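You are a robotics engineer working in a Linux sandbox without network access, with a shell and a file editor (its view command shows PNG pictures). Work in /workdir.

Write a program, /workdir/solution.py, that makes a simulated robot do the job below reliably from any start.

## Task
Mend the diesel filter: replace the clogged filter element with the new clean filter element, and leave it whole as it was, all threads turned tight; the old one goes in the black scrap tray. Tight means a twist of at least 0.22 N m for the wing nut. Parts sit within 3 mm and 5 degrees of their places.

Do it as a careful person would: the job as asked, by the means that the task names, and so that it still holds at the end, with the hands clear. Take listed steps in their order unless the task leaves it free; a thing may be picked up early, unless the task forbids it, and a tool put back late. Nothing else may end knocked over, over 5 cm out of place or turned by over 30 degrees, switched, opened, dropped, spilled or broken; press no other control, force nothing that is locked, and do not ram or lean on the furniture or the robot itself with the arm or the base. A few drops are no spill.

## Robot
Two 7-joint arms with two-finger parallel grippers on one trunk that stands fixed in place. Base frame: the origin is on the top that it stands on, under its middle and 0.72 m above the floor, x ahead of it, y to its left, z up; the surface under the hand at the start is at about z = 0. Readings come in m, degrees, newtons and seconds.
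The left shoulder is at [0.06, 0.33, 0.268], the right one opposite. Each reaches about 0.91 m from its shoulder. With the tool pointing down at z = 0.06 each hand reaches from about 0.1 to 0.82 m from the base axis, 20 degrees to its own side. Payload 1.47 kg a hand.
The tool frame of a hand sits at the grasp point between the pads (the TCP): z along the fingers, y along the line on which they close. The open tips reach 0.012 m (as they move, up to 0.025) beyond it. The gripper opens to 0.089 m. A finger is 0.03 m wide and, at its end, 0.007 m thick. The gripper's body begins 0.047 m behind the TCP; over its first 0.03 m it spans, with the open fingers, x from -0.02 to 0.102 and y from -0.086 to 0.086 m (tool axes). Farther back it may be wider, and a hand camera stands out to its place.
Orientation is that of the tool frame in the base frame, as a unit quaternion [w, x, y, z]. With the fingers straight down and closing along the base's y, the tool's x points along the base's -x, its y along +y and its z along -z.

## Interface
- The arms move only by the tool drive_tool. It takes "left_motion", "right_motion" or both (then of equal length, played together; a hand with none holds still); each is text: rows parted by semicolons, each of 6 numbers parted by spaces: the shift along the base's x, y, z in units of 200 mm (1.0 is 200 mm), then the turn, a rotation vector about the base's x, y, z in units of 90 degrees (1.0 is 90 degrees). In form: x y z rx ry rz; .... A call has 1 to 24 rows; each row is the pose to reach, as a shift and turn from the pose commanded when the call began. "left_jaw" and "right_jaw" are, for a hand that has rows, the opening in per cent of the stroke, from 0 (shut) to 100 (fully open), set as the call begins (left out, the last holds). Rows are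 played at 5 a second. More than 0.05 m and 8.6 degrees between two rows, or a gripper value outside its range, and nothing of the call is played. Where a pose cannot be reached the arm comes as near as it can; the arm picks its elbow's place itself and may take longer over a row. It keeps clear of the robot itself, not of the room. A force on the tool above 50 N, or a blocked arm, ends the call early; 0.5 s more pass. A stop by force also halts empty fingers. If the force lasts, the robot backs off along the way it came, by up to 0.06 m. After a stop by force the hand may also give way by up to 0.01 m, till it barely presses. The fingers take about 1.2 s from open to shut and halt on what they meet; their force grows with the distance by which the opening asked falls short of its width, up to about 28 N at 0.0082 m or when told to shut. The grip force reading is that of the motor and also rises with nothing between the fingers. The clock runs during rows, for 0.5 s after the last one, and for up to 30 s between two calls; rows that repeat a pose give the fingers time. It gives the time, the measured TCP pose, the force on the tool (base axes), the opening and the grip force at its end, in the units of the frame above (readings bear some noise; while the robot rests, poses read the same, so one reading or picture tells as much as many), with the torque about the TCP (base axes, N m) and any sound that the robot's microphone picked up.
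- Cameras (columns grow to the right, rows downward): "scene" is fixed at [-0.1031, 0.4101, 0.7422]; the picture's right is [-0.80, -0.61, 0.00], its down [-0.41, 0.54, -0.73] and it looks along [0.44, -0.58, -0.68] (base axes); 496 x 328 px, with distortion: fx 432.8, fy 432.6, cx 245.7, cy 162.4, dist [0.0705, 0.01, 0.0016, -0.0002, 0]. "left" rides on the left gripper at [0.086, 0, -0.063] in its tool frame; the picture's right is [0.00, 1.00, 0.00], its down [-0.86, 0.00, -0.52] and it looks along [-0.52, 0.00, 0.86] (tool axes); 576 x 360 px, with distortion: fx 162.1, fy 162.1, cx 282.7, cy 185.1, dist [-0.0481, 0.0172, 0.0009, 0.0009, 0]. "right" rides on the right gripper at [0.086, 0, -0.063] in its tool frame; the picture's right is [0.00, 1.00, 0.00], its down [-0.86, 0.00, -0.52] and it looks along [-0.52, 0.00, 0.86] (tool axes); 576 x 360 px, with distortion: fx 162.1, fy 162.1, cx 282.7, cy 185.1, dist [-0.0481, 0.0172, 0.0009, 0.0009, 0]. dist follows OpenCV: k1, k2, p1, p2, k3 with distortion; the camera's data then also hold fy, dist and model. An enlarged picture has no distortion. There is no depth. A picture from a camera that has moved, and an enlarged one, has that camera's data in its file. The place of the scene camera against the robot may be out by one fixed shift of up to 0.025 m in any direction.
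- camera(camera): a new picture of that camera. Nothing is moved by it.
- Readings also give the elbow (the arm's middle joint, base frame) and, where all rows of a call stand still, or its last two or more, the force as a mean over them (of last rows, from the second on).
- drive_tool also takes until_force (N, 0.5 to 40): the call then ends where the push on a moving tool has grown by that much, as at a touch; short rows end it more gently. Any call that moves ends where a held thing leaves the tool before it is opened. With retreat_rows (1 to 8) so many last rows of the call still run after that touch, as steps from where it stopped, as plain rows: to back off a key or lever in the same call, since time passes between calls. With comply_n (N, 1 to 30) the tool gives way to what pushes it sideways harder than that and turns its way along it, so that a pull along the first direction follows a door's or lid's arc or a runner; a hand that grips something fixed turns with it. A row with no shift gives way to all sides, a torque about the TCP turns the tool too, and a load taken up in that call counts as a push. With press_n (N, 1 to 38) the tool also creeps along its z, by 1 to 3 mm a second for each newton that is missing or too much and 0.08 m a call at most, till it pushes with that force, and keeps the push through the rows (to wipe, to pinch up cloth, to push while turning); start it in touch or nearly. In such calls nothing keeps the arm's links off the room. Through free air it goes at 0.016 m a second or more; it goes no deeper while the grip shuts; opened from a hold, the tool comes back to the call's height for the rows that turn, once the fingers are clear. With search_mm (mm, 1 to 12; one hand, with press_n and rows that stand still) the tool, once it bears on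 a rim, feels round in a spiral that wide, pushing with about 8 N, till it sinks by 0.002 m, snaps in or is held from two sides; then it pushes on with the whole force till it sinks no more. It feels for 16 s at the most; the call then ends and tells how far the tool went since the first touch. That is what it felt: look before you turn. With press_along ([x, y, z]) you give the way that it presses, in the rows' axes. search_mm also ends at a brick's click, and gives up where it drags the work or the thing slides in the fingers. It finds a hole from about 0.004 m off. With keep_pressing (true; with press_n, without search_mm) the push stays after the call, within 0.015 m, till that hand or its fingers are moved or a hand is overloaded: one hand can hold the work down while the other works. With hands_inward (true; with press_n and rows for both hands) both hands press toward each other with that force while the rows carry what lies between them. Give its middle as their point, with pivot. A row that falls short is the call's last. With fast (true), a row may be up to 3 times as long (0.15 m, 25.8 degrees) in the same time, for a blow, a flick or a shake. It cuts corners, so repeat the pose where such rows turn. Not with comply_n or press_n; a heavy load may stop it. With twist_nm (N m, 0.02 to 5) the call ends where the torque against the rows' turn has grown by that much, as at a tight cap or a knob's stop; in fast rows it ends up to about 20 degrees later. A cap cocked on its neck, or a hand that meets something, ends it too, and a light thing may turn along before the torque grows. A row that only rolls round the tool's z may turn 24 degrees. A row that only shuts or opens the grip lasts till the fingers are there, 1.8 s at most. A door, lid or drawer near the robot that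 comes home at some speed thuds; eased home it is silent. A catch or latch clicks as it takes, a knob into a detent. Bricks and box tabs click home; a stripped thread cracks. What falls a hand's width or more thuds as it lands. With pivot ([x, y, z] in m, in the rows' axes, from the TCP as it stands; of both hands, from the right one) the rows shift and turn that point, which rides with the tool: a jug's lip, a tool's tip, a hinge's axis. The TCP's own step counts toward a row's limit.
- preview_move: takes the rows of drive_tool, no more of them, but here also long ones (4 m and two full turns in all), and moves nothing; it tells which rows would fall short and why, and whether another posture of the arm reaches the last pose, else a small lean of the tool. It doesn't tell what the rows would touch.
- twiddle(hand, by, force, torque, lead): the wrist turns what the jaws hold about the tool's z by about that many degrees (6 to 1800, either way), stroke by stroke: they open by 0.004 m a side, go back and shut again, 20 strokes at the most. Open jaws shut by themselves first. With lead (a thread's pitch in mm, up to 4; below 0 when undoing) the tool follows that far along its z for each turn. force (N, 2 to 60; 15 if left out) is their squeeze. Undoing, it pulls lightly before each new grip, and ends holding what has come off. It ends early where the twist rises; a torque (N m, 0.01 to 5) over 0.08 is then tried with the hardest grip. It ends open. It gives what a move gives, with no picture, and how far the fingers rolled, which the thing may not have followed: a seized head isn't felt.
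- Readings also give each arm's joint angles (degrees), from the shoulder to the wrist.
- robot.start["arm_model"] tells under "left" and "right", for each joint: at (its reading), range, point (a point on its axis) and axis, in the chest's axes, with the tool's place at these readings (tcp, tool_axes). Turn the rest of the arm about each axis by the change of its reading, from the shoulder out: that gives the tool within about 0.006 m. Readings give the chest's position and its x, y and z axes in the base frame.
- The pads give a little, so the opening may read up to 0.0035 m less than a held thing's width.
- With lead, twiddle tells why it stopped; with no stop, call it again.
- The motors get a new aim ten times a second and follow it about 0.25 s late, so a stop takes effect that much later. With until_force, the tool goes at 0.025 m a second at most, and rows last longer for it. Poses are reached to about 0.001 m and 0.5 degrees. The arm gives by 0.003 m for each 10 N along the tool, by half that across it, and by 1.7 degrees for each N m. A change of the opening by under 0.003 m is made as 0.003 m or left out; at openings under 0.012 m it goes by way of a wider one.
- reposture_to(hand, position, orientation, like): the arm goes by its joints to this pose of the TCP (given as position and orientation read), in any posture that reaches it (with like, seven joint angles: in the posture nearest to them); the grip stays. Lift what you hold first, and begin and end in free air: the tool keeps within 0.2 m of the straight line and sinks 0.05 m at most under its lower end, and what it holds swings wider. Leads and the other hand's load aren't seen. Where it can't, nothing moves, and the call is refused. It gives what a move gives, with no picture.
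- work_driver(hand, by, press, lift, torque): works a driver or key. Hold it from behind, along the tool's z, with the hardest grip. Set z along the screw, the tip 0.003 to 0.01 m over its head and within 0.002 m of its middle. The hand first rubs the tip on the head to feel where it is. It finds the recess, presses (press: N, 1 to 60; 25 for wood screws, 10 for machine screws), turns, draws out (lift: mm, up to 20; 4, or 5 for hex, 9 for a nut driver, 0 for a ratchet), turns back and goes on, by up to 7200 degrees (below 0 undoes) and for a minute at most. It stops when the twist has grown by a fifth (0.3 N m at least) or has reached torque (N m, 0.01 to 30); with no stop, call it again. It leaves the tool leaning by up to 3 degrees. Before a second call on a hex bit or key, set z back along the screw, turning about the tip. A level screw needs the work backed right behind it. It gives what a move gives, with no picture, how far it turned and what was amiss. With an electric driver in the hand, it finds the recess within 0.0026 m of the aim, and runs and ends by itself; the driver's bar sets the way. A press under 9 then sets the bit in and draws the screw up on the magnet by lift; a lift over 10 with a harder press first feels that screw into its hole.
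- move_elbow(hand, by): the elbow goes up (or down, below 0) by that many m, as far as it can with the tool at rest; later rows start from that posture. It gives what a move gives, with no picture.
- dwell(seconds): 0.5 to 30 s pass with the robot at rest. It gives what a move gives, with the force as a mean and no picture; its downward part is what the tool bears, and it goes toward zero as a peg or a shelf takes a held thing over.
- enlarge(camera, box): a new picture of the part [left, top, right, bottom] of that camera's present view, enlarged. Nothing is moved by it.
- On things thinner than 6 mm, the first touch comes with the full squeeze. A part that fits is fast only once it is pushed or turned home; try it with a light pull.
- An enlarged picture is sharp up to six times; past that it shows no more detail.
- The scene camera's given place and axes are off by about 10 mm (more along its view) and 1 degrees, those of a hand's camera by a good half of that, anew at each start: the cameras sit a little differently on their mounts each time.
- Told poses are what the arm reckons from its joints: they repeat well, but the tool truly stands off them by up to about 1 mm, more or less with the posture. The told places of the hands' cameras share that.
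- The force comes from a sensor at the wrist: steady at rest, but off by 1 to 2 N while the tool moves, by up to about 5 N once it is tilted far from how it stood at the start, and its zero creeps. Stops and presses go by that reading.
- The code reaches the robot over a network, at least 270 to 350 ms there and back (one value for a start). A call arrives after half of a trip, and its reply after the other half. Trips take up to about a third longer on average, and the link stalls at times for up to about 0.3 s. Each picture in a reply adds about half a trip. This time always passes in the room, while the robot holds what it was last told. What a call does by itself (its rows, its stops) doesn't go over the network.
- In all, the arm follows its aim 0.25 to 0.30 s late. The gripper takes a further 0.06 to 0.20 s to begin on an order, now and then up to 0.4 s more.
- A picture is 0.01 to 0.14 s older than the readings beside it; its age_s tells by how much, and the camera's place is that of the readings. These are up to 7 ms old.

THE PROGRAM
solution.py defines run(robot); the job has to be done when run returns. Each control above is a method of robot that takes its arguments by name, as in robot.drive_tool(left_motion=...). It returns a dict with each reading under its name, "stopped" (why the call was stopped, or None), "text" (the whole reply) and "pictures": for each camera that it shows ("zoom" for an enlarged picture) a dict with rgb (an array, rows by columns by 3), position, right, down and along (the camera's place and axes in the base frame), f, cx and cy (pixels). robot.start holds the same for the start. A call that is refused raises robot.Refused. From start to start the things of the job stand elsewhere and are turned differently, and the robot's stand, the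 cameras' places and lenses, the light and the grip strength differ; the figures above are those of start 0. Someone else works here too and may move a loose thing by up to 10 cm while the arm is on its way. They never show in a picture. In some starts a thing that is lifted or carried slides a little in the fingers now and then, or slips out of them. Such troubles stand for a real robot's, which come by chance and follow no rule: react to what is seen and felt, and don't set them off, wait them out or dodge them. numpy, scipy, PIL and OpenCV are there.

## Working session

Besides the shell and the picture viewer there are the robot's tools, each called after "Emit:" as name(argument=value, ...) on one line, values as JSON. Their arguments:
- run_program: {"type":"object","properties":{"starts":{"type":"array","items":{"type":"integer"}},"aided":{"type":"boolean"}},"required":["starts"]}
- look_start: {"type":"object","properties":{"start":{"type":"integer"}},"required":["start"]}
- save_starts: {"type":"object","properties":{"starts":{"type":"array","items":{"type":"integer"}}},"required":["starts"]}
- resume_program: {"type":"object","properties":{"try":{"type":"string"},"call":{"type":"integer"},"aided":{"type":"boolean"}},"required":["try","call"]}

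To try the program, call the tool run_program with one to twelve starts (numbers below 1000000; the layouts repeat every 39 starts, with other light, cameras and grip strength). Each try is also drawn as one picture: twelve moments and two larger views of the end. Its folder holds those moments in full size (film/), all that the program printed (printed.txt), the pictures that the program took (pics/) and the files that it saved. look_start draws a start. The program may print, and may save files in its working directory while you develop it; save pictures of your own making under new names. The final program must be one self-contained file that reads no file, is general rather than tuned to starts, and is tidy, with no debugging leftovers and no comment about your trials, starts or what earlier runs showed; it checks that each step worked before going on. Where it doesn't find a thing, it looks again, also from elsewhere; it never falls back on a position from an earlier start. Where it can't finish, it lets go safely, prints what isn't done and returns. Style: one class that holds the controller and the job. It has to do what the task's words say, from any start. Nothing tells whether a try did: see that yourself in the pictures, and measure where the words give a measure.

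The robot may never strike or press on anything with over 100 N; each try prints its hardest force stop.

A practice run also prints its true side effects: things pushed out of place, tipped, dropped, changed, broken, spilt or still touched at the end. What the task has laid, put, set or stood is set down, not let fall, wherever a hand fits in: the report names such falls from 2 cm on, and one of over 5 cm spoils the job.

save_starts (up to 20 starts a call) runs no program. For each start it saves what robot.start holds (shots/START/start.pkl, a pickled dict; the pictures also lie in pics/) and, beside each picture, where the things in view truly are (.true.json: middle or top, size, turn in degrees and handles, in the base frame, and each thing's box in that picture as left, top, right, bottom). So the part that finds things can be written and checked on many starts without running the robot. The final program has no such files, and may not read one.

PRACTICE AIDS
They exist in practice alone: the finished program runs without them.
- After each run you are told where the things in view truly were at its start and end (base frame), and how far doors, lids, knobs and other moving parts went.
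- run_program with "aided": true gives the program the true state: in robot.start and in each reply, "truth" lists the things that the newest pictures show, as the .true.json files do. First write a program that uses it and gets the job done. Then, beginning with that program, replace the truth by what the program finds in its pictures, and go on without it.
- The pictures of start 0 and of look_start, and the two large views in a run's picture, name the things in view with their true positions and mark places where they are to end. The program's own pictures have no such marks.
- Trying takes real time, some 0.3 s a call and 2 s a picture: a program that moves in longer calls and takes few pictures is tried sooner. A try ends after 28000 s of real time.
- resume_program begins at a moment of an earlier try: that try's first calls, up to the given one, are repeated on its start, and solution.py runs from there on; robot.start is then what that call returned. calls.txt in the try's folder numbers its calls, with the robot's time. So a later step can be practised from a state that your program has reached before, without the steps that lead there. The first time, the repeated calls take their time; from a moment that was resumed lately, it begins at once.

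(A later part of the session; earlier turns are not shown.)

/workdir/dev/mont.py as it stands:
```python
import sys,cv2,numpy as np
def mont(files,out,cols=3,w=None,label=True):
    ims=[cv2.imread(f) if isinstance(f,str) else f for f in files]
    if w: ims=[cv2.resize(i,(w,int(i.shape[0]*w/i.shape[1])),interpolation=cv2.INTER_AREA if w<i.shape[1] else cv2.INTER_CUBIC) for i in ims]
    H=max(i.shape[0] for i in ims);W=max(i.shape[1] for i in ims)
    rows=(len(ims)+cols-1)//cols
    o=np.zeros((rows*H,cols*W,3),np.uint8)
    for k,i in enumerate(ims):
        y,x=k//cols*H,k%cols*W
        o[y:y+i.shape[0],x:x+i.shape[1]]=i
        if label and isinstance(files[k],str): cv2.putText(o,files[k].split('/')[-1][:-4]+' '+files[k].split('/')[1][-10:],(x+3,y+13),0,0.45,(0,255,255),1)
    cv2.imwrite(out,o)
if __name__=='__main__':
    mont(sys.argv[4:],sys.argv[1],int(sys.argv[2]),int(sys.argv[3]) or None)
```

```bash
cd /workdir && grep -vE "POSTURE" runs/016_start0/log.txt | cut -c1-190 | awk '/tighten_nut/{c++} c<1{print} c==1{n++; if(n<60)print}' | sed -n 1,260p | tail -150
```

```text
 317 #185     load [0.4 -0.5 99.2]
 320 #186     feel 15 to z 160.2 free p=[196.5 3.0 160.1] yaw=-110 roll=-2 tilt=0 F=[ 0.7 -0.1 -2.6] Tz=0.01 gap=28.8 j3=25
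 322 #187  set_aside
 322 #187     easiest right [420.2 109.4 99.2] roll -9 merit 33
 322 #187   set_down
 333 #192      feel 2.5 to z 91.2 TOUCH p=[420.5 109.2 99.3] yaw=-120 roll=-9 tilt=-0 F=[ 0.3 -0.1 -2. ] Tz=0.02 gap=28.8 j3=17
 336 #195      fit[34] lid ok s=0.66 c=0.98 [420.3 109.9 0.0] y63 t0 err=[0.3 0.9 -0.5] tilt=0
 336 #195 take_off cup
 336 #195    easiest right [196.6 3.3 127.0] roll -2 merit 35
 336 #195    easiest left [196.6 3.3 127.0] roll 3 merit 35
 336 #195  use right
 336 #195  lift_from_stud cup
 336 #195     easiest right [196.6 3.3 127.0] roll -2 merit 35
 343 #199     fit[35] filter ok s=0.72 c=0.15 [196.2 3.5 0.0] y73 t0 err=[-0.8 0.5 -0.0] tilt=0
 343 #199     fit[35] cup ok s=0.55 c=0.95 [196.2 3.5 97.0] y73 t0 err=[-0.8 0.5 -0.0] tilt=0
 348 #201     feel 3 to z 127.0 free p=[196.2 3.9 126.6] yaw=-110 roll=-2 tilt=-0 F=[0.5 0.  0.4] Tz=0.01 gap=43.2 j3=28
 355 #206     shut p=[197.0 3.3 126.9] yaw=-110 roll=-2 tilt=-0 F=[0.3 0.4 0.4] Tz=0.01 gap=23.2 j3=28
 355 #207     fit[36] cup ok s=0.50 c=0.67 [196.0 3.3 97.0] y73 t0 err=[0.0 0.3 -0.0] tilt=0
 355 #207     load [-0.2 -0.7 29.9]
 358 #208     feel 15 to z 141.9 free p=[196.6 2.8 142.1] yaw=-110 roll=-2 tilt=-0 F=[ 0.6  0.4 -0.8] Tz=0.01 gap=23.2 j3=28
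 360 #209  set_aside
 360 #209     easiest right [430.7 -130.2 30.1] roll -32 merit 32
 360 #209   set_down
 370 #214      feel 2.5 to z 22.1 TOUCH p=[431.0 -130.2 29.9] yaw=-120 roll=-32 tilt=-0 F=[0.2 0.2 0.9] Tz=0.02 gap=23.2 j3=4
 373 #217      fit[37] cup ok s=0.74 c=0.98 [430.3 -130.2 0.0] y67 t0 err=[-0.7 0.8 0.0] tilt=0
 373 #217 take_off old
 373 #217    easiest right [196.2 3.5 107.5] roll -2 merit 35
 373 #217    easiest right [285.7 -265.8 85.5] roll 1 merit 35
 373 #217    easiest left [196.2 3.5 107.5] roll 3 merit 35
 373 #217    easiest left [273.2 -240.4 85.5] roll 5 merit 35
 373 #217  use right
 373 #217  lift_from_stud old
 373 #217     easiest right [196.2 3.5 107.5] roll -2 merit 35
 380 #221     fit[38] filter ok s=0.70 c=0.15 [196.2 3.2 0.0] y73 t0 err=[-0.8 0.2 -0.0] tilt=0
 380 #221     fit[38] old ok s=0.66 c=0.95 [196.2 3.2 22.1] y69 t0 err=[-0.8 0.2 -0.4] tilt=0
 386 #223     feel 3 to z 107.5 free p=[196.6 3.0 107.3] yaw=-110 roll=-2 tilt=0 F=[0.4 0.2 0.2] Tz=0.01 gap=73.1 j3=30
 387 #224     shut p=[196.6 3.1 107.5] yaw=-110 roll=-3 tilt=0 F=[0.6 0.2 0.5] Tz=0.00 gap=54.1 j3=30
 387 #225     fit[39] old ok s=0.56 c=0.94 [195.9 3.2 22.0] y69 t0 err=[-0.1 0.2 -0.5] tilt=0
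 387 #225     load [-0.4 -0.2 85.5]
 390 #226     feel 15 to z 122.5 free p=[196.9 3.2 122.5] yaw=-110 roll=-2 tilt=-0 F=[ 0.7  0.1 -1.1] Tz=0.01 gap=54.1 j3=30
 393 #227  set_in_tray
 393 #227     easiest right [286.1 -265.9 89.7] roll 1 merit 35
 398 #231     fit[40] tray ok s=0.44 c=0.96 [265.9 -269.0 0.0] y161 t0 err=[-7.1 1.0 -0.0] tilt=0
 398 #231     easiest right [285.3 -275.6 89.7] roll -1 merit 31
 398 #231   set_down
 407 #235      feel 2.5 to z 81.7 TOUCH p=[286.0 -275.1 89.6] yaw=-164 roll=-2 tilt=0 F=[ 0.6 -0.2  0.1] Tz=-0.01 gap=54.1 j3=-2
 410 #238      fit[41] old ok s=0.70 c=1.01 [285.0 -274.8 4.3] y15 t0 err=[-1.0 0.2 -0.2] tilt=0
 410 #238 put_on new
 410 #238    easiest right [196.2 3.2 107.5] roll -2 merit 35
 410 #238    easiest right [349.1 210.2 81.2] roll -18 merit 34
 410 #238    easiest left [196.2 3.2 107.5] roll 3 merit 35
 410 #238    easiest left [349.1 210.2 81.2] roll -2 merit 35
 410 #238  use right
 410 #238  pick_up new
 410 #238     easiest right [349.1 210.2 81.2] roll -18 merit 34
 418 #242     fit[42] new ok s=0.80 c=0.94 [343.8 205.1 0.0] y-1 t0 err=[-0.2 0.1 -0.5] tilt=0
 418 #242     easiest right [343.8 205.1 85.5] roll -17 merit 35
 423 #244     feel 3 to z 85.5 free p=[343.6 205.7 85.4] yaw=-100 roll=-18 tilt=-0 F=[0.3 0.  0. ] Tz=0.02 gap=78.0 j3=19
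 430 #249     shut p=[343.6 205.7 85.6] yaw=-101 roll=-17 tilt=0 F=[ 0.6 -0.1  0.5] Tz=0.00 gap=52.9 j3=19
 430 #250     fit[43] new ok s=0.74 c=0.88 [343.1 204.9 -0.0] y-1 t0 err=[0.1 -0.1 -0.5] tilt=0
 430 #250     load [-0.9 -0.6 85.6]
 432 #251  slip_on_stud
 432 #251     easiest right [196.2 3.2 107.5] roll -85 merit 35
 439 #255     fit[44] filter ok s=0.80 c=0.39 [196.6 3.2 0.0] y73 t0 err=[-0.4 0.2 -0.0] tilt=0
 439 #256     fit[45] new ok s=0.81 c=0.92 [236.5 -16.2 183.9] y73 t0 err=[0.6 -0.2 -0.6] tilt=0
 439 #256     load [-1.1 0.3 85.6]
 448 #262     feel 7 to z 231.7 free p=[195.6 3.0 231.8] yaw=-27 roll=-85 tilt=-0 F=[ 0.7 -0.1 -0.4] Tz=0.00 gap=52.9 j3=22
 459 #264     feel 4 to z 103.7 TOUCH p=[195.5 3.5 107.7] yaw=-27 roll=-85 tilt=-0 F=[ 0.4 -0.3  0.6] Tz=0.01 gap=52.9 j3=26
 459 #265     fit[46] new ok s=0.63 c=0.89 [196.3 3.4 22.1] y73 t0 err=[0.2 0.4 -0.4] tilt=0
 459 #265     load [-0.6 0.1 85.6]
 462 #267    easiest right [196.6 3.2 107.5] roll -2 merit 35
 470 #271    fit[47] filter ok s=0.72 c=0.15 [196.4 3.5 0.0] y73 t0 err=[-0.6 0.5 -0.0] tilt=0
 470 #271    fit[47] new ok s=0.67 c=0.97 [196.4 3.5 21.8] y73 t0 err=[0.4 0.5 -0.7] tilt=0
 470 #271 put_on cup
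 470 #271    easiest right [196.4 3.5 127.0] roll -2 merit 35
 470 #271    easiest right [430.3 -130.2 30.0] roll -29 merit 34
 470 #271    easiest left [196.4 3.5 127.0] roll 3 merit 35
 470 #271    easiest left [430.3 -130.2 30.0] roll 2 merit 35
 470 #271  use right
 470 #271  pick_up cup
 470 #271     easiest right [430.3 -130.2 30.0] roll -29 merit 34
 477 #275     fit[48] cup ok s=0.73 c=0.98 [430.2 -129.8 0.0] y71 t0 err=[-0.8 1.2 -0.0] tilt=0
 477 #275     easiest right [430.2 -129.8 30.0] roll -32 merit 31
 482 #277     feel 3 to z 30.0 free p=[430.7 -130.0 30.2] yaw=-119 roll=-32 tilt=0 F=[ 0.6 -0.4  0.3] Tz=0.01 gap=48.1 j3=16
 486 #280     shut p=[429.9 -129.7 30.3] yaw=-119 roll=-33 tilt=-0 F=[ 0.5 -0.6 -0.1] Tz=0.01 gap=22.8 j3=16
 486 #281     fit[49] cup ok s=0.73 c=0.74 [429.5 -129.6 0.0] y73 t0 err=[-0.5 0.4 0.0] tilt=0
 486 #281     load [-0.1 -0.3 30.3]
 488 #282  slip_on_stud
 488 #282     easiest right [196.4 3.5 127.0] roll 7 merit 35
 495 #286     fit[50] filter ok s=0.74 c=0.25 [196.4 3.3 0.0] y73 t0 err=[-0.6 0.3 -0.0] tilt=0
 495 #287     fit[51] cup ok s=0.61 c=0.72 [174.9 -34.8 186.6] y72 t0 err=[-0.1 1.2 0.6] tilt=0
 495 #287     load [1.0 -0.6 30.3]
 504 #293     feel 7 to z 176.4 free p=[197.1 2.2 176.1] yaw=-119 roll=6 tilt=0 F=[ 0.6 -0.3 -0.5] Tz=-0.01 gap=22.8 j3=42
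 509 #294     feel 4 to z 123.4 TOUCH p=[196.3 2.7 127.3] yaw=-119 roll=6 tilt=-0 F=[ 0.2 -0.4  0.4] Tz=0.02 gap=22.8 j3=48
 509 #295     fit[52] cup ok s=0.46 c=0.67 [196.0 3.1 97.0] y72 t0 err=[-0.0 0.1 -0.0] tilt=0
 509 #295     load [0.3 -0.5 30.3]
 512 #297    easiest right [196.4 3.3 127.0] roll -2 merit 35
 518 #301    fit[53] filter ok s=0.70 c=0.15 [196.2 3.3 0.0] y73 t0 err=[-0.8 0.3 -0.0] tilt=0
 518 #301    fit[53] cup ok s=0.50 c=0.89 [196.2 3.3 97.4] y74 t0 err=[0.2 0.3 0.4] tilt=0
 518 #301 put_on lid
 518 #301    easiest right [196.2 3.3 145.5] roll -2 merit 35
 518 #301    easiest right [420.3 109.9 99.5] roll -2 merit 35
 518 #301    easiest left [196.2 3.3 145.5] roll 3 merit 35
 518 #301    easiest left [420.3 109.9 99.5] roll 16 merit 34
 518 #301  use right
 518 #301  pick_up lid
 518 #301     easiest right [420.3 109.9 99.5] roll -2 merit 35
 524 #305     fit[54] lid ok s=0.67 c=0.98 [420.4 110.0 0.0] y63 t0 err=[0.4 1.0 -0.5] tilt=0
 524 #305     easiest right [420.4 110.0 99.5] roll -2 merit 35
 529 #307     feel 3 to z 99.5 free p=[420.7 110.2 99.4] yaw=-128 roll=-2 tilt=0 F=[ 0.7 -0.5  0.1] Tz=0.01 gap=54.5 j3=34
 532 #308     shut p=[420.7 110.1 99.3] yaw=-128 roll=-2 tilt=0 F=[ 0.9 -0.8  0.2] Tz=0.01 gap=29.7 j3=34
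 532 #309     fit[55] lid ok s=0.61 c=0.86 [419.8 110.0 -0.0] y63 t0 err=[-0.2 1.0 0.5] tilt=0
 532 #309     load [-0.9 -0.1 99.3]
 534 #310  slip_on_stud
 534 #310     easiest right [196.2 3.3 145.5] roll 5 merit 35
 540 #314     fit[56] filter ok s=0.73 c=0.29 [196.2 3.2 0.0] y73 t0 err=[-0.8 0.2 -0.0] tilt=0
 540 #315     fit[57] lid ok s=0.62 c=0.87 [175.7 -36.6 184.4] y74 t0 err=[-0.5 0.6 -1.1] tilt=0
 540 #315     load [-0.7 -0.2 99.3]
 546 #318     feel 7 to z 245.5 free p=[197.1 3.4 245.2] yaw=-118 roll=5 tilt=-0 F=[ 0.3  0.  -2.4] Tz=0.00 gap=29.7 j3=40
 555 #320     feel 4 to z 141.5 TOUCH p=[196.6 3.6 145.4] yaw=-117 roll=5 tilt=-0 F=[ 0.3 -0.4 -2.5] Tz=0.01 gap=29.7 j3=48
 555 #321     fit[58] lid ok s=0.53 c=0.83 [196.3 3.1 46.1] y68 t0 err=[0.1 0.4 -0.4] tilt=0
 555 #321     load [-0.5 -0.2 99.3]
 558 #323    easiest right [196.2 3.2 145.5] roll -2 merit 35
 563 #327    fit[59] filter ok s=0.62 c=0.50 [196.2 3.8 0.0] y73 t0 err=[-0.8 0.8 -0.0] tilt=0
 563 #327    fit[59] lid ok s=0.60 c=0.95 [196.2 3.8 45.9] y73 t0 err=[0.2 0.8 -0.6] tilt=0
 563 #327 put_on nut
 563 #327    easiest right [196.2 3.8 161.5] roll -2 merit 35
 563 #327    easiest right [399.2 -9.0 26.5] roll 3 merit 35
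 563 #327    easiest left [196.2 3.8 161.5] roll 3 merit 35
 563 #327    easiest left [399.2 -9.0 26.5] roll -85 merit 31
 563 #327  use right
 563 #327  pick_up nut
 563 #327     easiest right [399.2 -9.0 26.5] roll 3 merit 35
 570 #331     fit[60] nut ok s=0.60 c=0.53 [399.0 -9.0 0.0] y-140 t0 err=[0.0 1.0 -0.5] tilt=0
 570 #331     easiest right [399.0 -9.0 26.5] roll 3 merit 35
 575 #333     feel 3 to z 26.5 free p=[399.3 -8.4 26.7] yaw=-140 roll=3 tilt=-0 F=[ 0.5 -0.4  0.2] Tz=0.01 gap=42.1 j3=32
 582 #338     shut p=[399.0 -9.3 26.8] yaw=-140 roll=3 tilt=-0 F=[ 0.4 -0.4 -0.1] Tz=0.00 gap=17.9 j3=32
 582 #339     fit[61] nut ok s=0.58 c=0.54 [398.5 -9.0 -0.0] y-139 t0 err=[-0.5 -0.0 -0.5] tilt=0
 582 #339     load [-0.2 -0.7 26.8]
 584 #340  slip_on_stud
 592 #344     fit[62] filter ok s=0.60 c=0.70 [196.6 3.7 0.0] y73 t0 err=[-0.4 0.7 -0.0] tilt=0
 592 #345     fit[63] nut ok s=0.44 c=0.70 [236.4 -11.1 183.1] y-22 t0 err=[-0.6 0.9 1.6] tilt=0
 592 #345     load [1.4 0.6 25.4]
 601 #351     feel 7 to z 171.4 TOUCH p=[197.1 2.7 177.0] yaw=-22 roll=-90 tilt=-0 F=[ 0.4 -0.7 -0.1] Tz=0.00 gap=17.9 j3=35
 601 #352     fit[64] nut ok s=0.46 c=0.78 [195.9 3.9 151.6] y-22 t0 err=[-1.2 0.9 1.1] tilt=0
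 601 #352     load [1.7 0.5 25.4]
 605 #355     feel 7 to z 171.4 TOUCH p=[199.3 2.7 178.8] yaw=-22 roll=-90 tilt=0 F=[ 0.4 -0.3  0.2] Tz=0.00 gap=17.9 j3=35
 605 #356     fit[65] nut ok s=0.46 c=0.77 [198.0 3.8 153.4] y-22 t1 err=[-0.9 0.9 1.9] tilt=1
 605 #356     load [1.5 0.5 25.4]
 614 #362     feel 7 to z 171.4 free p=[197.1 2.8 171.1] yaw=-22 roll=-90 tilt=-1 F=[-0.2 -0.6 -0.1] Tz=0.02 gap=17.9 j3=36
```

```bash
cd /workdir && for s in 0 2 9 14 23 30; do echo == $s; grep -E " NO " runs/016_start$s/log.txt | cut -c1-150 | head -20; done
```

```text
== 0
  17 #11     fit[3] new NO s=0.29 c=0.05 [565.4 -7.3 0.0] y0 t0 err=[221.4 -212.3 -0.5] tilt=0
  17 #11     fit[3] new NO s=0.37 c=0.12 [558.4 4.6 27.0] y-88 t90 err=[215.4 -237.9 -11.0] tilt=0
  17 #12     fit[4] new NO s=0.30 c=0.61 [301.1 200.8 20.3] y2 t90 err=[-5.5 -3.2 -17.7] tilt=0
  17 #14     fit[6] tray NO s=0.16 c=0.10 [404.9 -695.3 0.0] y90 t0 err=[131.9 -425.3 0.0] tilt=0
  17 #15     fit[7] tray NO s=0.31 c=0.15 [187.2 -6.4 0.0] y161 t0 err=[-85.8 263.6 -0.0] tilt=0
  99 #58     fit[18] nut NO s=0.21 c=0.53 [197.5 1.9 135.9] y-119 t0 err=[0.5 -0.1 0.4] tilt=0
 803 #451    fit[78] nut NO s=0.31 c=0.70 [196.0 3.7 137.4] y160 t0 err=[-0.0 0.7 0.9] tilt=0
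== 2
  17 #10     fit[2] new NO s=0.32 c=0.88 [39.3 99.8 16.7] y-31 t90 err=[-16.5 3.7 -21.3] tilt=0
  17 #12     fit[4] tray NO s=0.09 c=0.06 [221.3 -838.0 0.0] y90 t0 err=[-36.7 -382.0 0.0] tilt=0
  17 #13     fit[5] tray NO s=0.13 c=0.03 [320.2 439.9 0.0] y-0 t0 err=[62.2 895.9 0.0] tilt=0
  17 #14     fit[6] tray NO s=0.41 c=0.10 [143.9 -154.2 0.0] y29 t0 err=[-114.1 301.8 0.0] tilt=0
 519 #302    fit[54] lid NO s=0.28 c=0.00 [135.8 -159.7 45.9] y27 t0 err=[-231.2 -93.7 54.4] tilt=93
 525 #306     fit[56] lid NO s=0.20 c=0.92 [364.1 -75.9 5.8] y0 t0 err=[-2.9 -9.9 14.3] tilt=93
 525 #306     fit[56] lid NO s=0.23 c=0.86 [369.1 -73.2 89.0] y180 t180 err=[2.1 -7.2 8.5] tilt=93
 533 #309     fit[57] lid NO s=0.34 c=0.94 [353.1 -113.5 36.3] y-109 t95 err=[0.6 -5.6 -3.6] tilt=93
 543 #315    fit[58] lid NO s=0.28 c=0.00 [135.7 -160.0 46.1] y30 t0 err=[-231.3 -94.0 54.6] tilt=93
 549 #319     fit[60] lid NO s=0.24 c=0.93 [367.6 -66.6 8.7] y-0 t0 err=[0.6 -0.6 17.2] tilt=93
 549 #319     fit[60] lid NO s=0.23 c=0.86 [369.6 -72.4 89.0] y180 t180 err=[2.6 -6.4 8.5] tilt=93
 557 #322     fit[61] lid NO s=0.33 c=0.95 [349.7 -115.7 33.8] y-111 t95 err=[-1.6 -8.3 -6.0] tilt=93
 567 #328    fit[62] lid NO s=0.29 c=0.00 [136.0 -159.8 45.7] y30 t0 err=[-231.0 -93.8 54.2] tilt=93
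 574 #332     fit[64] lid NO s=0.21 c=0.94 [365.1 -73.5 4.7] y-0 t0 err=[-1.9 -7.5 13.2] tilt=93
 574 #332     fit[64] lid NO s=0.21 c=0.86 [369.2 -73.5 89.0] y180 t180 err=[2.2 -7.5 8.5] tilt=93
 582 #335     fit[65] lid NO s=0.33 c=0.93 [353.7 -112.3 36.4] y-109 t95 err=[1.1 -4.4 -3.5] tilt=93
 592 #341    fit[66] lid NO s=0.28 c=0.00 [135.9 -159.8 45.9] y29 t0 err=[-231.1 -93.8 54.4] tilt=93
 598 #345     fit[68] lid NO s=0.23 c=0.93 [367.7 -66.6 8.5] y-0 t0 err=[0.7 -0.6 17.0] tilt=93
 598 #345     fit[68] lid NO s=0.23 c=0.86 [369.6 -72.4 89.0] y-180 t180 err=[2.6 -6.4 8.5] tilt=93
 606 #348     fit[69] lid NO s=0.34 c=0.95 [349.3 -116.8 33.7] y-110 t95 err=[-2.5 -9.1 -6.2] tilt=93
== 9
  18 #11     fit[3] new NO s=0.34 c=0.90 [53.5 219.5 39.0] y-43 t90 err=[-14.0 9.0 1.0] tilt=0
 294 #162     fit[27] nut NO s=0.17 c=0.84 [176.3 5.9 152.3] y-17 t0 err=[0.3 -0.2 -0.2] tilt=0
 311 #171      fit[28] nut NO s=0.35 c=0.48 [239.3 200.1 0.0] y-112 t0 err=[-1.7 0.1 -0.5] tilt=0
 321 #177    fit[29] nut NO s=0.09 c=0.50 [174.4 5.3 138.2] y-113 t0 err=[-66.6 -194.7 137.7] tilt=0
 328 #181     fit[31] nut NO s=0.28 c=0.28 [238.5 201.1 9.0] y-155 t90 err=[-7.3 11.6 -3.0] tilt=0
 328 #182     fit[32] nut NO s=0.13 c=0.02 [79.0 -74.9 -103.7] y154 t0 err=[-162.0 -274.9 -104.2] tilt=0
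 328 #182     fit[32] nut NO s=0.35 c=0.03 [149.0 -78.3 51.6] y173 t90 err=[-90.6 -266.8 39.6] tilt=0
== 14
  19 #13     fit[5] tray NO s=0.23 c=0.15 [261.4 118.0 0.0] y33 t0 err=[137.4 272.0 0.0] tilt=0
 280 #154     fit[28] nut NO s=0.18 c=0.94 [279.3 112.6 150.9] y-24 t0 err=[3.3 -0.4 -2.6] tilt=0
 298 #163      fit[29] nut NO s=0.32 c=0.48 [311.0 -90.6 0.0] y-152 t0 err=[-0.0 0.4 -0.5] tilt=0
 309 #169    fit[30] nut NO s=0.13 c=0.24 [276.6 112.6 139.4] y58 t0 err=[-34.4 203.6 138.9] tilt=0
 315 #173     fit[32] nut NO s=0.33 c=0.36 [295.5 -65.6 -46.1] y17 t90 err=[-12.3 14.4 -58.1] tilt=0
== 23
  18 #10     fit[2] new NO s=0.25 c=0.66 [205.2 -272.4 27.0] y131 t90 err=[-28.2 -3.0 -11.0] tilt=0
  18 #12     fit[4] tray NO s=0.16 c=0.04 [197.6 436.7 0.0] y48 t0 err=[-179.4 916.7 0.0] tilt=0
  18 #13     fit[5] tray NO s=0.56 c=0.08 [329.6 -167.8 0.0] y138 t0 err=[-47.4 312.2 0.0] tilt=0
 682 #395     fit[64] cup NO s=0.29 c=0.77 [329.8 -162.3 146.4] y144 t1 err=[-1.2 -1.3 -2.6] tilt=14
1449 #836    fit[118] nut NO s=0.33 c=0.76 [329.7 -162.1 135.3] y-88 t0 err=[-0.3 -1.1 -0.2] tilt=0
3062 #1881    fit[199] nut NO s=0.33 c=0.62 [320.9 -166.7 135.3] y167 t0 err=[-0.1 -0.7 -0.2] tilt=0
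== 30
  18 #13     fit[5] tray NO s=0.18 c=0.11 [404.5 -694.5 0.0] y0 t0 err=[150.5 -423.5 -0.0] tilt=0
  18 #14     fit[6] tray NO s=0.40 c=0.14 [210.5 -4.1 0.0] y117 t0 err=[-43.5 266.9 0.0] tilt=0
 390 #213     fit[41] new NO s=0.20 c=0.72 [41.2 127.4 6.7] y1 t0 err=[-3.8 3.4 6.2] tilt=0
```

```bash
cd /workdir && python3 dev/ov.py 016_start0:18,78 016_start9:27,28 016_start14:28,29 016_start2:57 016_start30:41 016_start23:64
```

```text
(no output)
```

View /workdir/dev/m.png

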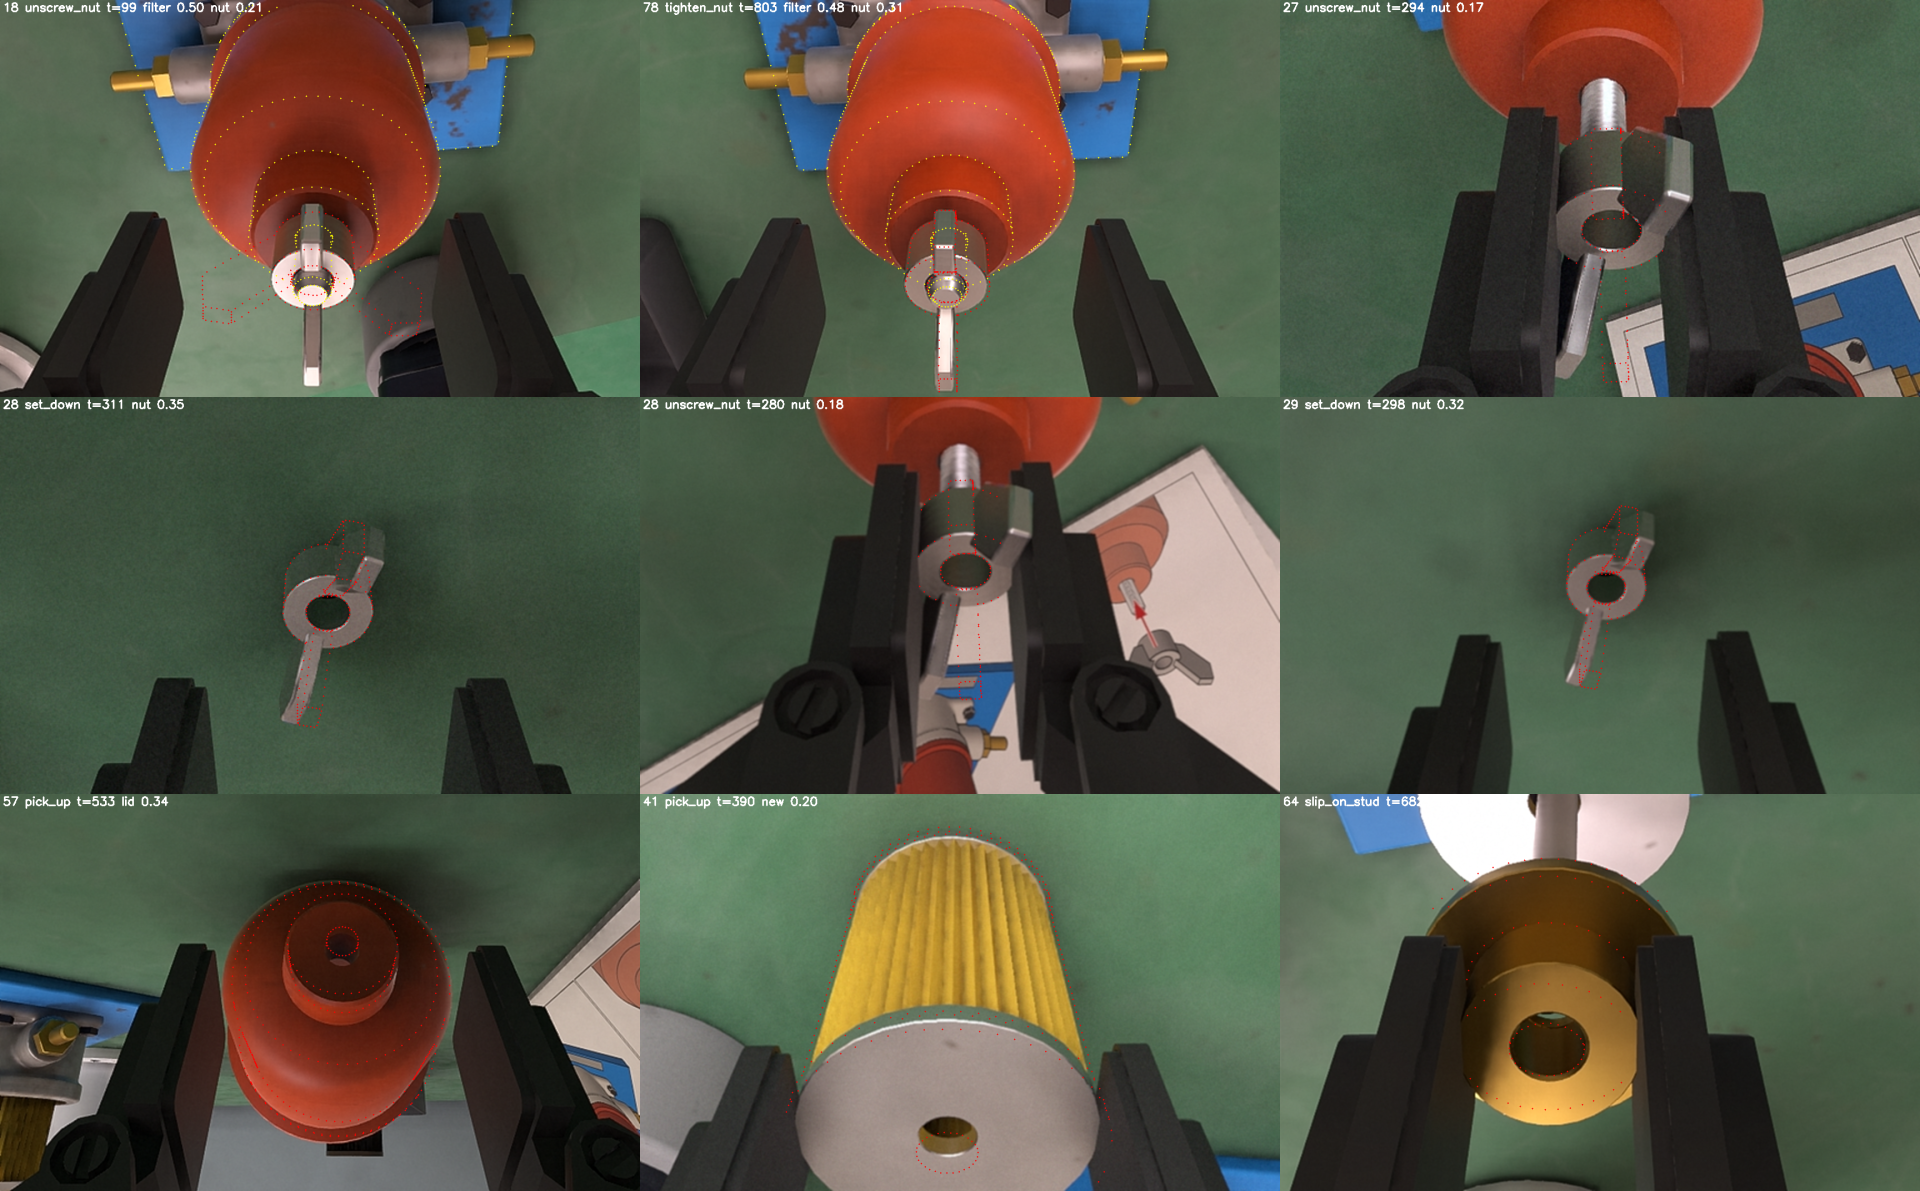

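```bash
cd /workdir && grep -v POSTURE runs/016_start30/log.txt | grep -B14 -A16 "fit\[41\]" | cut -c1-170; echo; grep -v POSTURE runs/016_start23/log.txt | grep -B10 -A26 "fit\[64\]" | cut -c1-170
```

```text
 370 #202      feel 2.5 to z 82.1 TOUCH p=[276.2 -257.1 96.8] yaw=-165 roll=4 tilt=-0 F=[0.1 0.5 0.2] Tz=-0.01 gap=51.8 j3=-6
 373 #205      fit[39] old ok s=0.74 c=0.99 [276.0 -257.5 4.3] y63 t0 err=[-0.0 -0.5 -0.2] tilt=0
 373 #205 put_on new
 373 #205    easiest right [204.7 11.0 107.5] roll -3 merit 35
 373 #205    easiest right [40.6 128.7 93.7] roll -28 merit 26
 373 #205    easiest left [204.7 11.0 107.5] roll 4 merit 35
 373 #205    easiest left [40.6 128.7 93.7] roll -6 merit 10
 373 #205  use right
 373 #205  pick_up new
 373 #205     easiest right [40.6 128.7 93.7] roll -28 merit 26
 383 #209     fit[40] new ok s=0.38 c=0.87 [42.0 127.2 6.7] y4 t0 err=[-3.0 2.2 6.2] tilt=0
 383 #209     easiest right [42.0 127.2 92.2] roll -32 merit 23
 388 #211     feel 3 to z 92.2 free p=[42.1 127.2 92.2] yaw=-56 roll=-32 tilt=0 F=[ 0.   0.1 -0.1] Tz=0.00 gap=77.8 j3=29
 390 #212     shut p=[42.2 127.2 92.4] yaw=-56 roll=-32 tilt=0 F=[0.  0.1 0.3] Tz=-0.01 gap=53.6 j3=29
 390 #213     fit[41] new NO s=0.20 c=0.72 [41.2 127.4 6.7] y1 t0 err=[-3.8 3.4 6.2] tilt=0
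 390 #213     load [-0.1 0.2 85.7]
 392 #214  slip_on_stud
 392 #214     easiest right [204.7 11.0 107.5] roll -140 merit 34
 400 #218     fit[42] filter ok s=0.80 c=0.41 [204.6 11.2 0.0] y117 t0 err=[-1.4 0.2 -0.0] tilt=0
 400 #219     fit[43] new ok s=0.57 c=0.80 [247.7 32.4 181.5] y88 t1 err=[-1.6 0.2 4.0] tilt=0
 400 #219     load [-2.7 0.2 88.0]
 409 #225     feel 7 to z 234.1 free p=[202.1 9.6 233.7] yaw=27 roll=-140 tilt=-0 F=[-0.2  0.1 -0.6] Tz=-0.01 gap=53.6 j3=6
 419 #227     feel 4 to z 106.1 TOUCH p=[202.4 10.1 114.4] yaw=27 roll=-140 tilt=-0 F=[0.1 0.2 0.4] Tz=-0.01 gap=53.6 j3=7
 419 #228     fit[44] new ok s=0.60 c=0.83 [205.4 10.8 22.0] y89 t0 err=[-0.7 -0.2 -0.5] tilt=0
 419 #228     load [-2.9 -0.3 92.4]
 423 #230    easiest right [204.6 11.2 107.5] roll -3 merit 35
 432 #234    fit[45] filter ok s=0.75 c=0.23 [204.6 11.0 0.0] y117 t0 err=[-1.4 -0.0 -0.0] tilt=0
 432 #234    fit[45] new ok s=0.68 c=0.97 [204.6 11.0 21.5] y117 t0 err=[-1.4 -0.0 -1.0] tilt=0
 432 #234 put_on cup
 432 #234    easiest right [204.6 11.0 127.0] roll -3 merit 35
 432 #234    easiest right [290.4 -461.0 30.0] roll -7 merit 35

 660 #377     feel 7 to z 181.6 free p=[328.4 -159.8 184.4] yaw=-144 roll=-3 tilt=0 F=[ 1.7 -3.3 12.4] Tz=-0.02 gap=22.8 j3=-56
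 662 #378     feel 4 to z 128.6 TOUCH p=[328.3 -160.8 179.7] yaw=-144 roll=-4 tilt=0 F=[ 2.4  0.4 -0.4] Tz=-0.02 gap=22.8 j3=-56
 662 #379     fit[62] cup ok s=0.59 c=0.78 [327.4 -161.6 144.2] y144 t0 err=[-1.6 -0.7 -1.8] tilt=5
 662 #379     load [-1.2 0.0 35.5]
 670 #385     feel 7 to z 181.6 free p=[327.8 -163.2 182.6] yaw=-144 roll=-4 tilt=0 F=[-2.3  8.7  3.3] Tz=0.00 gap=22.8 j3=-56
 672 #386     feel 4 to z 128.6 TOUCH p=[327.8 -163.3 181.4] yaw=-144 roll=-4 tilt=0 F=[-0.6  0.7  0.1] Tz=-0.01 gap=22.8 j3=-56
 672 #387     fit[63] cup ok s=0.59 c=0.82 [327.4 -164.1 145.9] y144 t0 err=[-1.6 -2.1 -2.1] tilt=4
 672 #387     load [-1.0 0.3 35.5]
 681 #393     feel 7 to z 181.6 free p=[331.1 -161.3 183.7] yaw=-144 roll=-4 tilt=0 F=[-4.5  2.1  7.2] Tz=-0.03 gap=22.8 j3=-56
 682 #394     feel 4 to z 128.6 TOUCH p=[331.1 -161.2 181.9] yaw=-144 roll=-4 tilt=1 F=[-1.   0.9  0.1] Tz=-0.02 gap=22.8 j3=-56
 682 #395     fit[64] cup NO s=0.29 c=0.77 [329.8 -162.3 146.4] y144 t1 err=[-1.2 -1.3 -2.6] tilt=14
 682 #395     load [-1.0 0.3 35.5]
 686 #397   set_aside
 686 #397      easiest right [220.2 11.0 35.6] roll 5 merit 35
 686 #397    set_down
 696 #402       feel 2.5 to z 27.6 TOUCH p=[219.5 11.3 37.1] yaw=-120 roll=5 tilt=0 F=[-0.5  0.8  0. ] Tz=-0.02 gap=22.8 j3=-64
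 700 #405       fit[65] cup ok s=0.77 c=0.99 [218.4 9.7 0.0] y176 t0 err=[-0.6 -1.3 0.0] tilt=0
 700 #405   FAIL slip_on_stud the clamp cup does not go onto the stud p=[220.1 11.1 82.3] yaw=-120 roll=5 tilt=-0 F=[-0.3  0.7  0.2] Tz=-0.02 gap=43.1 j3=-75
Trying again: the clamp cup does not go onto the stud.
 700 #405 back_off
 705 #407 put_on cup
 705 #407    easiest right [327.7 -162.9 127.0] roll 2 merit 35
 705 #407    easiest right [218.4 9.7 30.0] roll -1 merit 35
 705 #407    easiest left [327.7 -162.9 127.0] roll -1 merit 35
 705 #407    easiest left [218.4 9.7 30.0] roll 0 merit 29
 705 #407  use right
 705 #407  pick_up cup
 705 #407     easiest right [218.4 9.7 30.0] roll -1 merit 35
 708 #410     fit[66] cup ok s=0.76 c=0.98 [218.6 9.7 0.0] y177 t0 err=[-0.4 -1.3 -0.0] tilt=0
 708 #410     easiest right [218.6 9.7 30.0] roll -2 merit 34
 714 #412     feel 3 to z 30.0 free p=[218.7 9.5 29.9] yaw=-113 roll=-2 tilt=-0 F=[-0.5  0.7  0.7] Tz=-0.01 gap=48.5 j3=-110
 716 #413     shut p=[218.6 9.3 29.8] yaw=-113 roll=-2 tilt=-0 F=[-0.4  0.4  0.8] Tz=-0.01 gap=23.6 j3=-110
 716 #414     fit[67] cup ok s=0.73 c=0.78 [219.2 9.2 0.0] y175 t0 err=[0.2 -0.8 0.0] tilt=0
 716 #414     load [0.2 0.5 29.8]
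 718 #415  slip_on_stud
 718 #415     easiest right [327.7 -162.9 127.0] roll 3 merit 35
 725 #419     fit[68] filter ok s=0.72 c=0.41 [329.3 -162.2 0.0] y137 t0 err=[0.3 -1.2 -0.0] tilt=0
```

```bash
cd /workdir && grep -v POSTURE runs/016_start9/log.txt | sed -n '/unscrew_nut/,/set_aside/p' | head -90 | cut -c1-170
```

```text
  67 #38  unscrew_nut
  67 #38     easiest right [176.4 5.5 161.5] roll 1 merit 35
  75 #42     fit[13] filter ok s=0.53 c=0.57 [176.4 5.4 0.0] y110 t0 err=[-0.6 0.4 0.0] tilt=0
  75 #42     fit[13] nut ok s=0.53 c=0.58 [176.4 5.4 135.3] y110 t0 err=[-0.6 0.4 -0.2] tilt=0
  83 #44     feel 3 to z 161.8 free p=[176.5 5.0 161.6] yaw=-70 roll=-39 tilt=-0 F=[0.  0.5 0.1] Tz=0.01 gap=58.0 j3=20
  85 #45     shut p=[177.3 5.2 161.8] yaw=-70 roll=-39 tilt=-0 F=[2.6 1.1 0.1] Tz=0.04 gap=18.0 j3=19
  86 #46     wind 51 False p=[177.3 5.2 161.8] yaw=-19 roll=-90 tilt=-0 F=[1.  0.8 0.2] Tz=0.02 gap=16.8 j3=13
  91 #49     fit[14] filter ok s=0.55 c=0.53 [176.0 5.8 0.0] y110 t0 err=[-1.0 0.8 0.0] tilt=0
  91 #49     fit[14] nut ok s=0.53 c=0.70 [176.0 5.8 135.2] y139 t0 err=[-1.0 0.8 -0.3] tilt=0
 101 #55     shut p=[176.3 6.0 162.8] yaw=-221 roll=112 tilt=0 F=[ 1.6  2.6 -0.2] Tz=0.01 gap=18.0 j3=44
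 104 #56     wind 202 False p=[178.1 4.7 163.4] yaw=-19 roll=-90 tilt=-0 F=[ 7.8 -2.7  0.1] Tz=-0.02 gap=18.0 j3=12
 109 #59     fit[15] filter ok s=0.56 c=0.54 [176.3 5.6 0.0] y110 t0 err=[-0.7 0.6 -0.0] tilt=0
 109 #59     fit[15] nut ok s=0.57 c=0.68 [176.3 5.6 136.0] y158 t0 err=[-0.7 0.6 0.5] tilt=0
 119 #65     shut p=[176.5 5.6 161.9] yaw=-202 roll=93 tilt=0 F=[-0.7 -1.5 -0.1] Tz=0.00 gap=18.0 j3=41
 122 #66     wind 183 False p=[177.7 5.0 162.5] yaw=-19 roll=-90 tilt=-0 F=[ 2.8 -3.8  0.5] Tz=-0.03 gap=18.0 j3=13
 127 #69     fit[16] filter ok s=0.53 c=0.54 [176.1 5.7 0.0] y110 t0 err=[-0.9 0.7 -0.0] tilt=0
 127 #69     fit[16] nut ok s=0.59 c=0.72 [176.1 5.7 136.5] y160 t0 err=[-0.9 0.7 0.0] tilt=0
 133 #72     shut p=[176.0 5.6 163.3] yaw=-200 roll=91 tilt=0 F=[ 0.  -0.1 -0.2] Tz=0.01 gap=18.0 j3=41
 136 #73     wind 181 False p=[178.0 5.1 163.9] yaw=-19 roll=-90 tilt=-0 F=[ 2.8 -3.5  0.8] Tz=-0.03 gap=18.0 j3=14
 141 #76     fit[17] filter ok s=0.52 c=0.54 [176.1 5.5 0.0] y110 t0 err=[-0.9 0.5 -0.0] tilt=0
 141 #76     fit[17] nut ok s=0.57 c=0.73 [176.1 5.5 137.2] y160 t0 err=[-0.9 0.5 -0.3] tilt=0
 145 #78     shut p=[176.3 5.6 163.4] yaw=-199 roll=90 tilt=0 F=[0.9 0.3 0.7] Tz=-0.02 gap=18.0 j3=41
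 148 #79     wind 180 False p=[178.0 5.1 164.1] yaw=-19 roll=-90 tilt=-0 F=[3.  0.1 0.2] Tz=-0.03 gap=18.0 j3=13
 152 #82     fit[18] filter ok s=0.53 c=0.54 [176.1 5.6 0.0] y110 t0 err=[-0.9 0.6 -0.0] tilt=0
 152 #82     fit[18] nut ok s=0.60 c=0.74 [176.1 5.6 137.8] y160 t0 err=[-0.9 0.6 0.3] tilt=0
 162 #88     shut p=[175.7 5.9 164.5] yaw=-199 roll=90 tilt=0 F=[-0.4  0.   0.8] Tz=0.00 gap=18.0 j3=41
 165 #89     wind 180 False p=[178.4 5.2 165.1] yaw=-19 roll=-91 tilt=-0 F=[ 6.4 -2.8  0.2] Tz=-0.03 gap=18.0 j3=14
 170 #92     fit[19] filter ok s=0.52 c=0.54 [176.1 5.9 0.0] y110 t0 err=[-0.9 0.9 -0.0] tilt=0
 170 #92     fit[19] nut ok s=0.61 c=0.74 [176.1 5.9 138.6] y160 t0 err=[-0.9 0.9 0.1] tilt=0
 174 #94     shut p=[175.7 5.6 164.9] yaw=-199 roll=90 tilt=0 F=[-0.2 -0.1 -0.3] Tz=0.00 gap=18.0 j3=42
 177 #95     wind 180 False p=[177.7 4.8 165.4] yaw=-19 roll=-90 tilt=-0 F=[ 3.9 -3.8  1.4] Tz=-0.02 gap=18.0 j3=14
 182 #98     fit[20] filter ok s=0.54 c=0.54 [175.9 6.0 0.0] y110 t0 err=[-1.1 1.0 -0.0] tilt=0
 182 #98     fit[20] nut ok s=0.54 c=0.70 [175.9 6.0 139.0] y157 t0 err=[-1.1 1.0 0.5] tilt=0
 186 #100     shut p=[176.1 5.8 165.3] yaw=-202 roll=93 tilt=0 F=[0.2 1.3 0.2] Tz=0.00 gap=18.0 j3=42
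 189 #101     wind 183 False p=[177.8 4.8 165.9] yaw=-19 roll=-90 tilt=0 F=[ 5.  -1.1  0.3] Tz=-0.03 gap=18.0 j3=13
 194 #104     fit[21] filter ok s=0.56 c=0.55 [176.0 5.8 0.0] y110 t0 err=[-1.0 0.8 -0.0] tilt=0
 194 #104     fit[21] nut ok s=0.64 c=0.72 [176.0 5.8 139.6] y159 t0 err=[-1.0 0.8 0.1] tilt=0
 201 #108     shut p=[175.7 5.8 166.1] yaw=-201 roll=92 tilt=0 F=[-0.4 -0.9  0.4] Tz=0.00 gap=18.0 j3=42
 204 #109     wind 182 False p=[178.1 5.0 166.7] yaw=-19 roll=-90 tilt=0 F=[ 4.5 -4.   1.8] Tz=-0.02 gap=18.0 j3=13
 206 #110     feel 4 to z 174.7 TOUCH p=[178.0 5.0 166.7] yaw=-19 roll=-91 tilt=0 F=[ 1.3 -1.7  0.8] Tz=0.01 gap=18.0 j3=13
 210 #113     fit[22] filter ok s=0.53 c=0.55 [176.2 5.6 0.0] y110 t0 err=[-0.8 0.6 -0.0] tilt=0
 210 #113     fit[22] nut ok s=0.63 c=0.74 [176.2 5.6 140.3] y160 t0 err=[-0.8 0.6 -0.2] tilt=0
 220 #119     shut p=[175.9 5.8 166.1] yaw=-200 roll=91 tilt=0 F=[-1.1 -1.8  0.9] Tz=0.01 gap=18.0 j3=42
 223 #120     wind 181 False p=[177.9 5.1 166.7] yaw=-19 roll=-90 tilt=-0 F=[ 3.4 -3.   1. ] Tz=-0.03 gap=18.0 j3=14
 224 #121     feel 4 to z 174.7 TOUCH p=[177.9 5.1 166.7] yaw=-19 roll=-90 tilt=-0 F=[ 1.6 -1.9  0.6] Tz=0.01 gap=18.0 j3=14
 228 #124     fit[23] filter ok s=0.53 c=0.55 [176.1 5.9 0.0] y110 t0 err=[-0.9 0.9 -0.0] tilt=0
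 228 #124     fit[23] nut ok s=0.64 c=0.71 [176.1 5.9 140.9] y160 t0 err=[-0.9 0.9 0.4] tilt=0
 238 #130     shut p=[176.0 5.8 167.4] yaw=-200 roll=91 tilt=-0 F=[0.6 1.8 0.1] Tz=0.01 gap=18.0 j3=42
 241 #131     wind 181 False p=[178.2 5.0 167.8] yaw=-19 roll=-91 tilt=-0 F=[ 5.2 -0.3 -0.2] Tz=-0.04 gap=18.0 j3=14
 242 #132     feel 4 to z 175.8 TOUCH p=[178.2 5.1 167.9] yaw=-19 roll=-91 tilt=-0 F=[ 2.6 -0.7  0.3] Tz=0.01 gap=18.0 j3=14
 247 #135     fit[24] filter ok s=0.53 c=0.54 [175.9 5.9 0.0] y110 t0 err=[-1.1 0.9 -0.0] tilt=0
 247 #135     fit[24] nut ok s=0.63 c=0.66 [175.9 5.9 141.5] y161 t0 err=[-1.1 0.9 -0.0] tilt=0
 255 #140     shut p=[176.2 5.7 167.8] yaw=-199 roll=90 tilt=-0 F=[0.5 1.6 0.1] Tz=0.01 gap=18.0 j3=42
 258 #141     wind 180 False p=[177.7 5.2 168.5] yaw=-19 roll=-91 tilt=-0 F=[ 3.8 -2.   1.6] Tz=-0.03 gap=18.0 j3=14
 260 #142     feel 4 to z 176.5 TOUCH p=[177.7 5.2 168.5] yaw=-18 roll=-91 tilt=-0 F=[ 2.4 -1.1  0.7] Tz=0.01 gap=18.0 j3=14
 264 #145     fit[25] filter ok s=0.53 c=0.55 [176.0 5.6 0.0] y110 t0 err=[-1.0 0.6 -0.0] tilt=0
 264 #145     fit[25] nut ok s=0.55 c=0.67 [176.0 5.6 142.2] y160 t0 err=[-1.0 0.6 -0.3] tilt=0
 274 #151     shut p=[175.8 5.8 168.5] yaw=-200 roll=91 tilt=0 F=[-0.9  0.3  0.5] Tz=0.02 gap=18.0 j3=42
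 277 #152     wind 181 False p=[177.9 5.4 169.0] yaw=-19 roll=-90 tilt=0 F=[ 3.2 -2.1  0.6] Tz=0.01 gap=18.0 j3=14
 278 #153     feel 4 to z 177.0 TOUCH p=[177.6 5.3 172.0] yaw=-19 roll=-91 tilt=-0 F=[ 2.7 -0.5  0.6] Tz=0.01 gap=18.0 j3=14
 283 #156     fit[26] filter ok s=0.51 c=0.56 [176.0 5.9 0.0] y110 t0 err=[-1.0 0.9 -0.0] tilt=0
 283 #156     fit[26] nut ok s=0.63 c=0.70 [176.0 5.9 142.8] y161 t0 err=[-1.0 0.9 0.3] tilt=0
 289 #159     shut p=[175.7 5.9 169.4] yaw=-199 roll=90 tilt=0 F=[0.3 0.2 0.2] Tz=0.01 gap=18.0 j3=42
 292 #160     wind 180 False p=[175.3 5.4 167.9] yaw=-20 roll=-89 tilt=-0 F=[-0.9 -0.8  0.3] Tz=-0.70 gap=18.0 j3=14
 294 #161     feel 4 to z 175.9 free p=[175.8 6.4 178.9] yaw=-19 roll=-90 tilt=-0 F=[ 0.4  0.5 -0.5] Tz=0.00 gap=16.8 j3=14
 294 #162     fit[27] nut NO s=0.17 c=0.84 [176.3 5.9 152.3] y-17 t0 err=[0.3 -0.2 -0.2] tilt=0
 294 #162     load [0.2 -0.1 26.6]
 296 #163  set_aside
```

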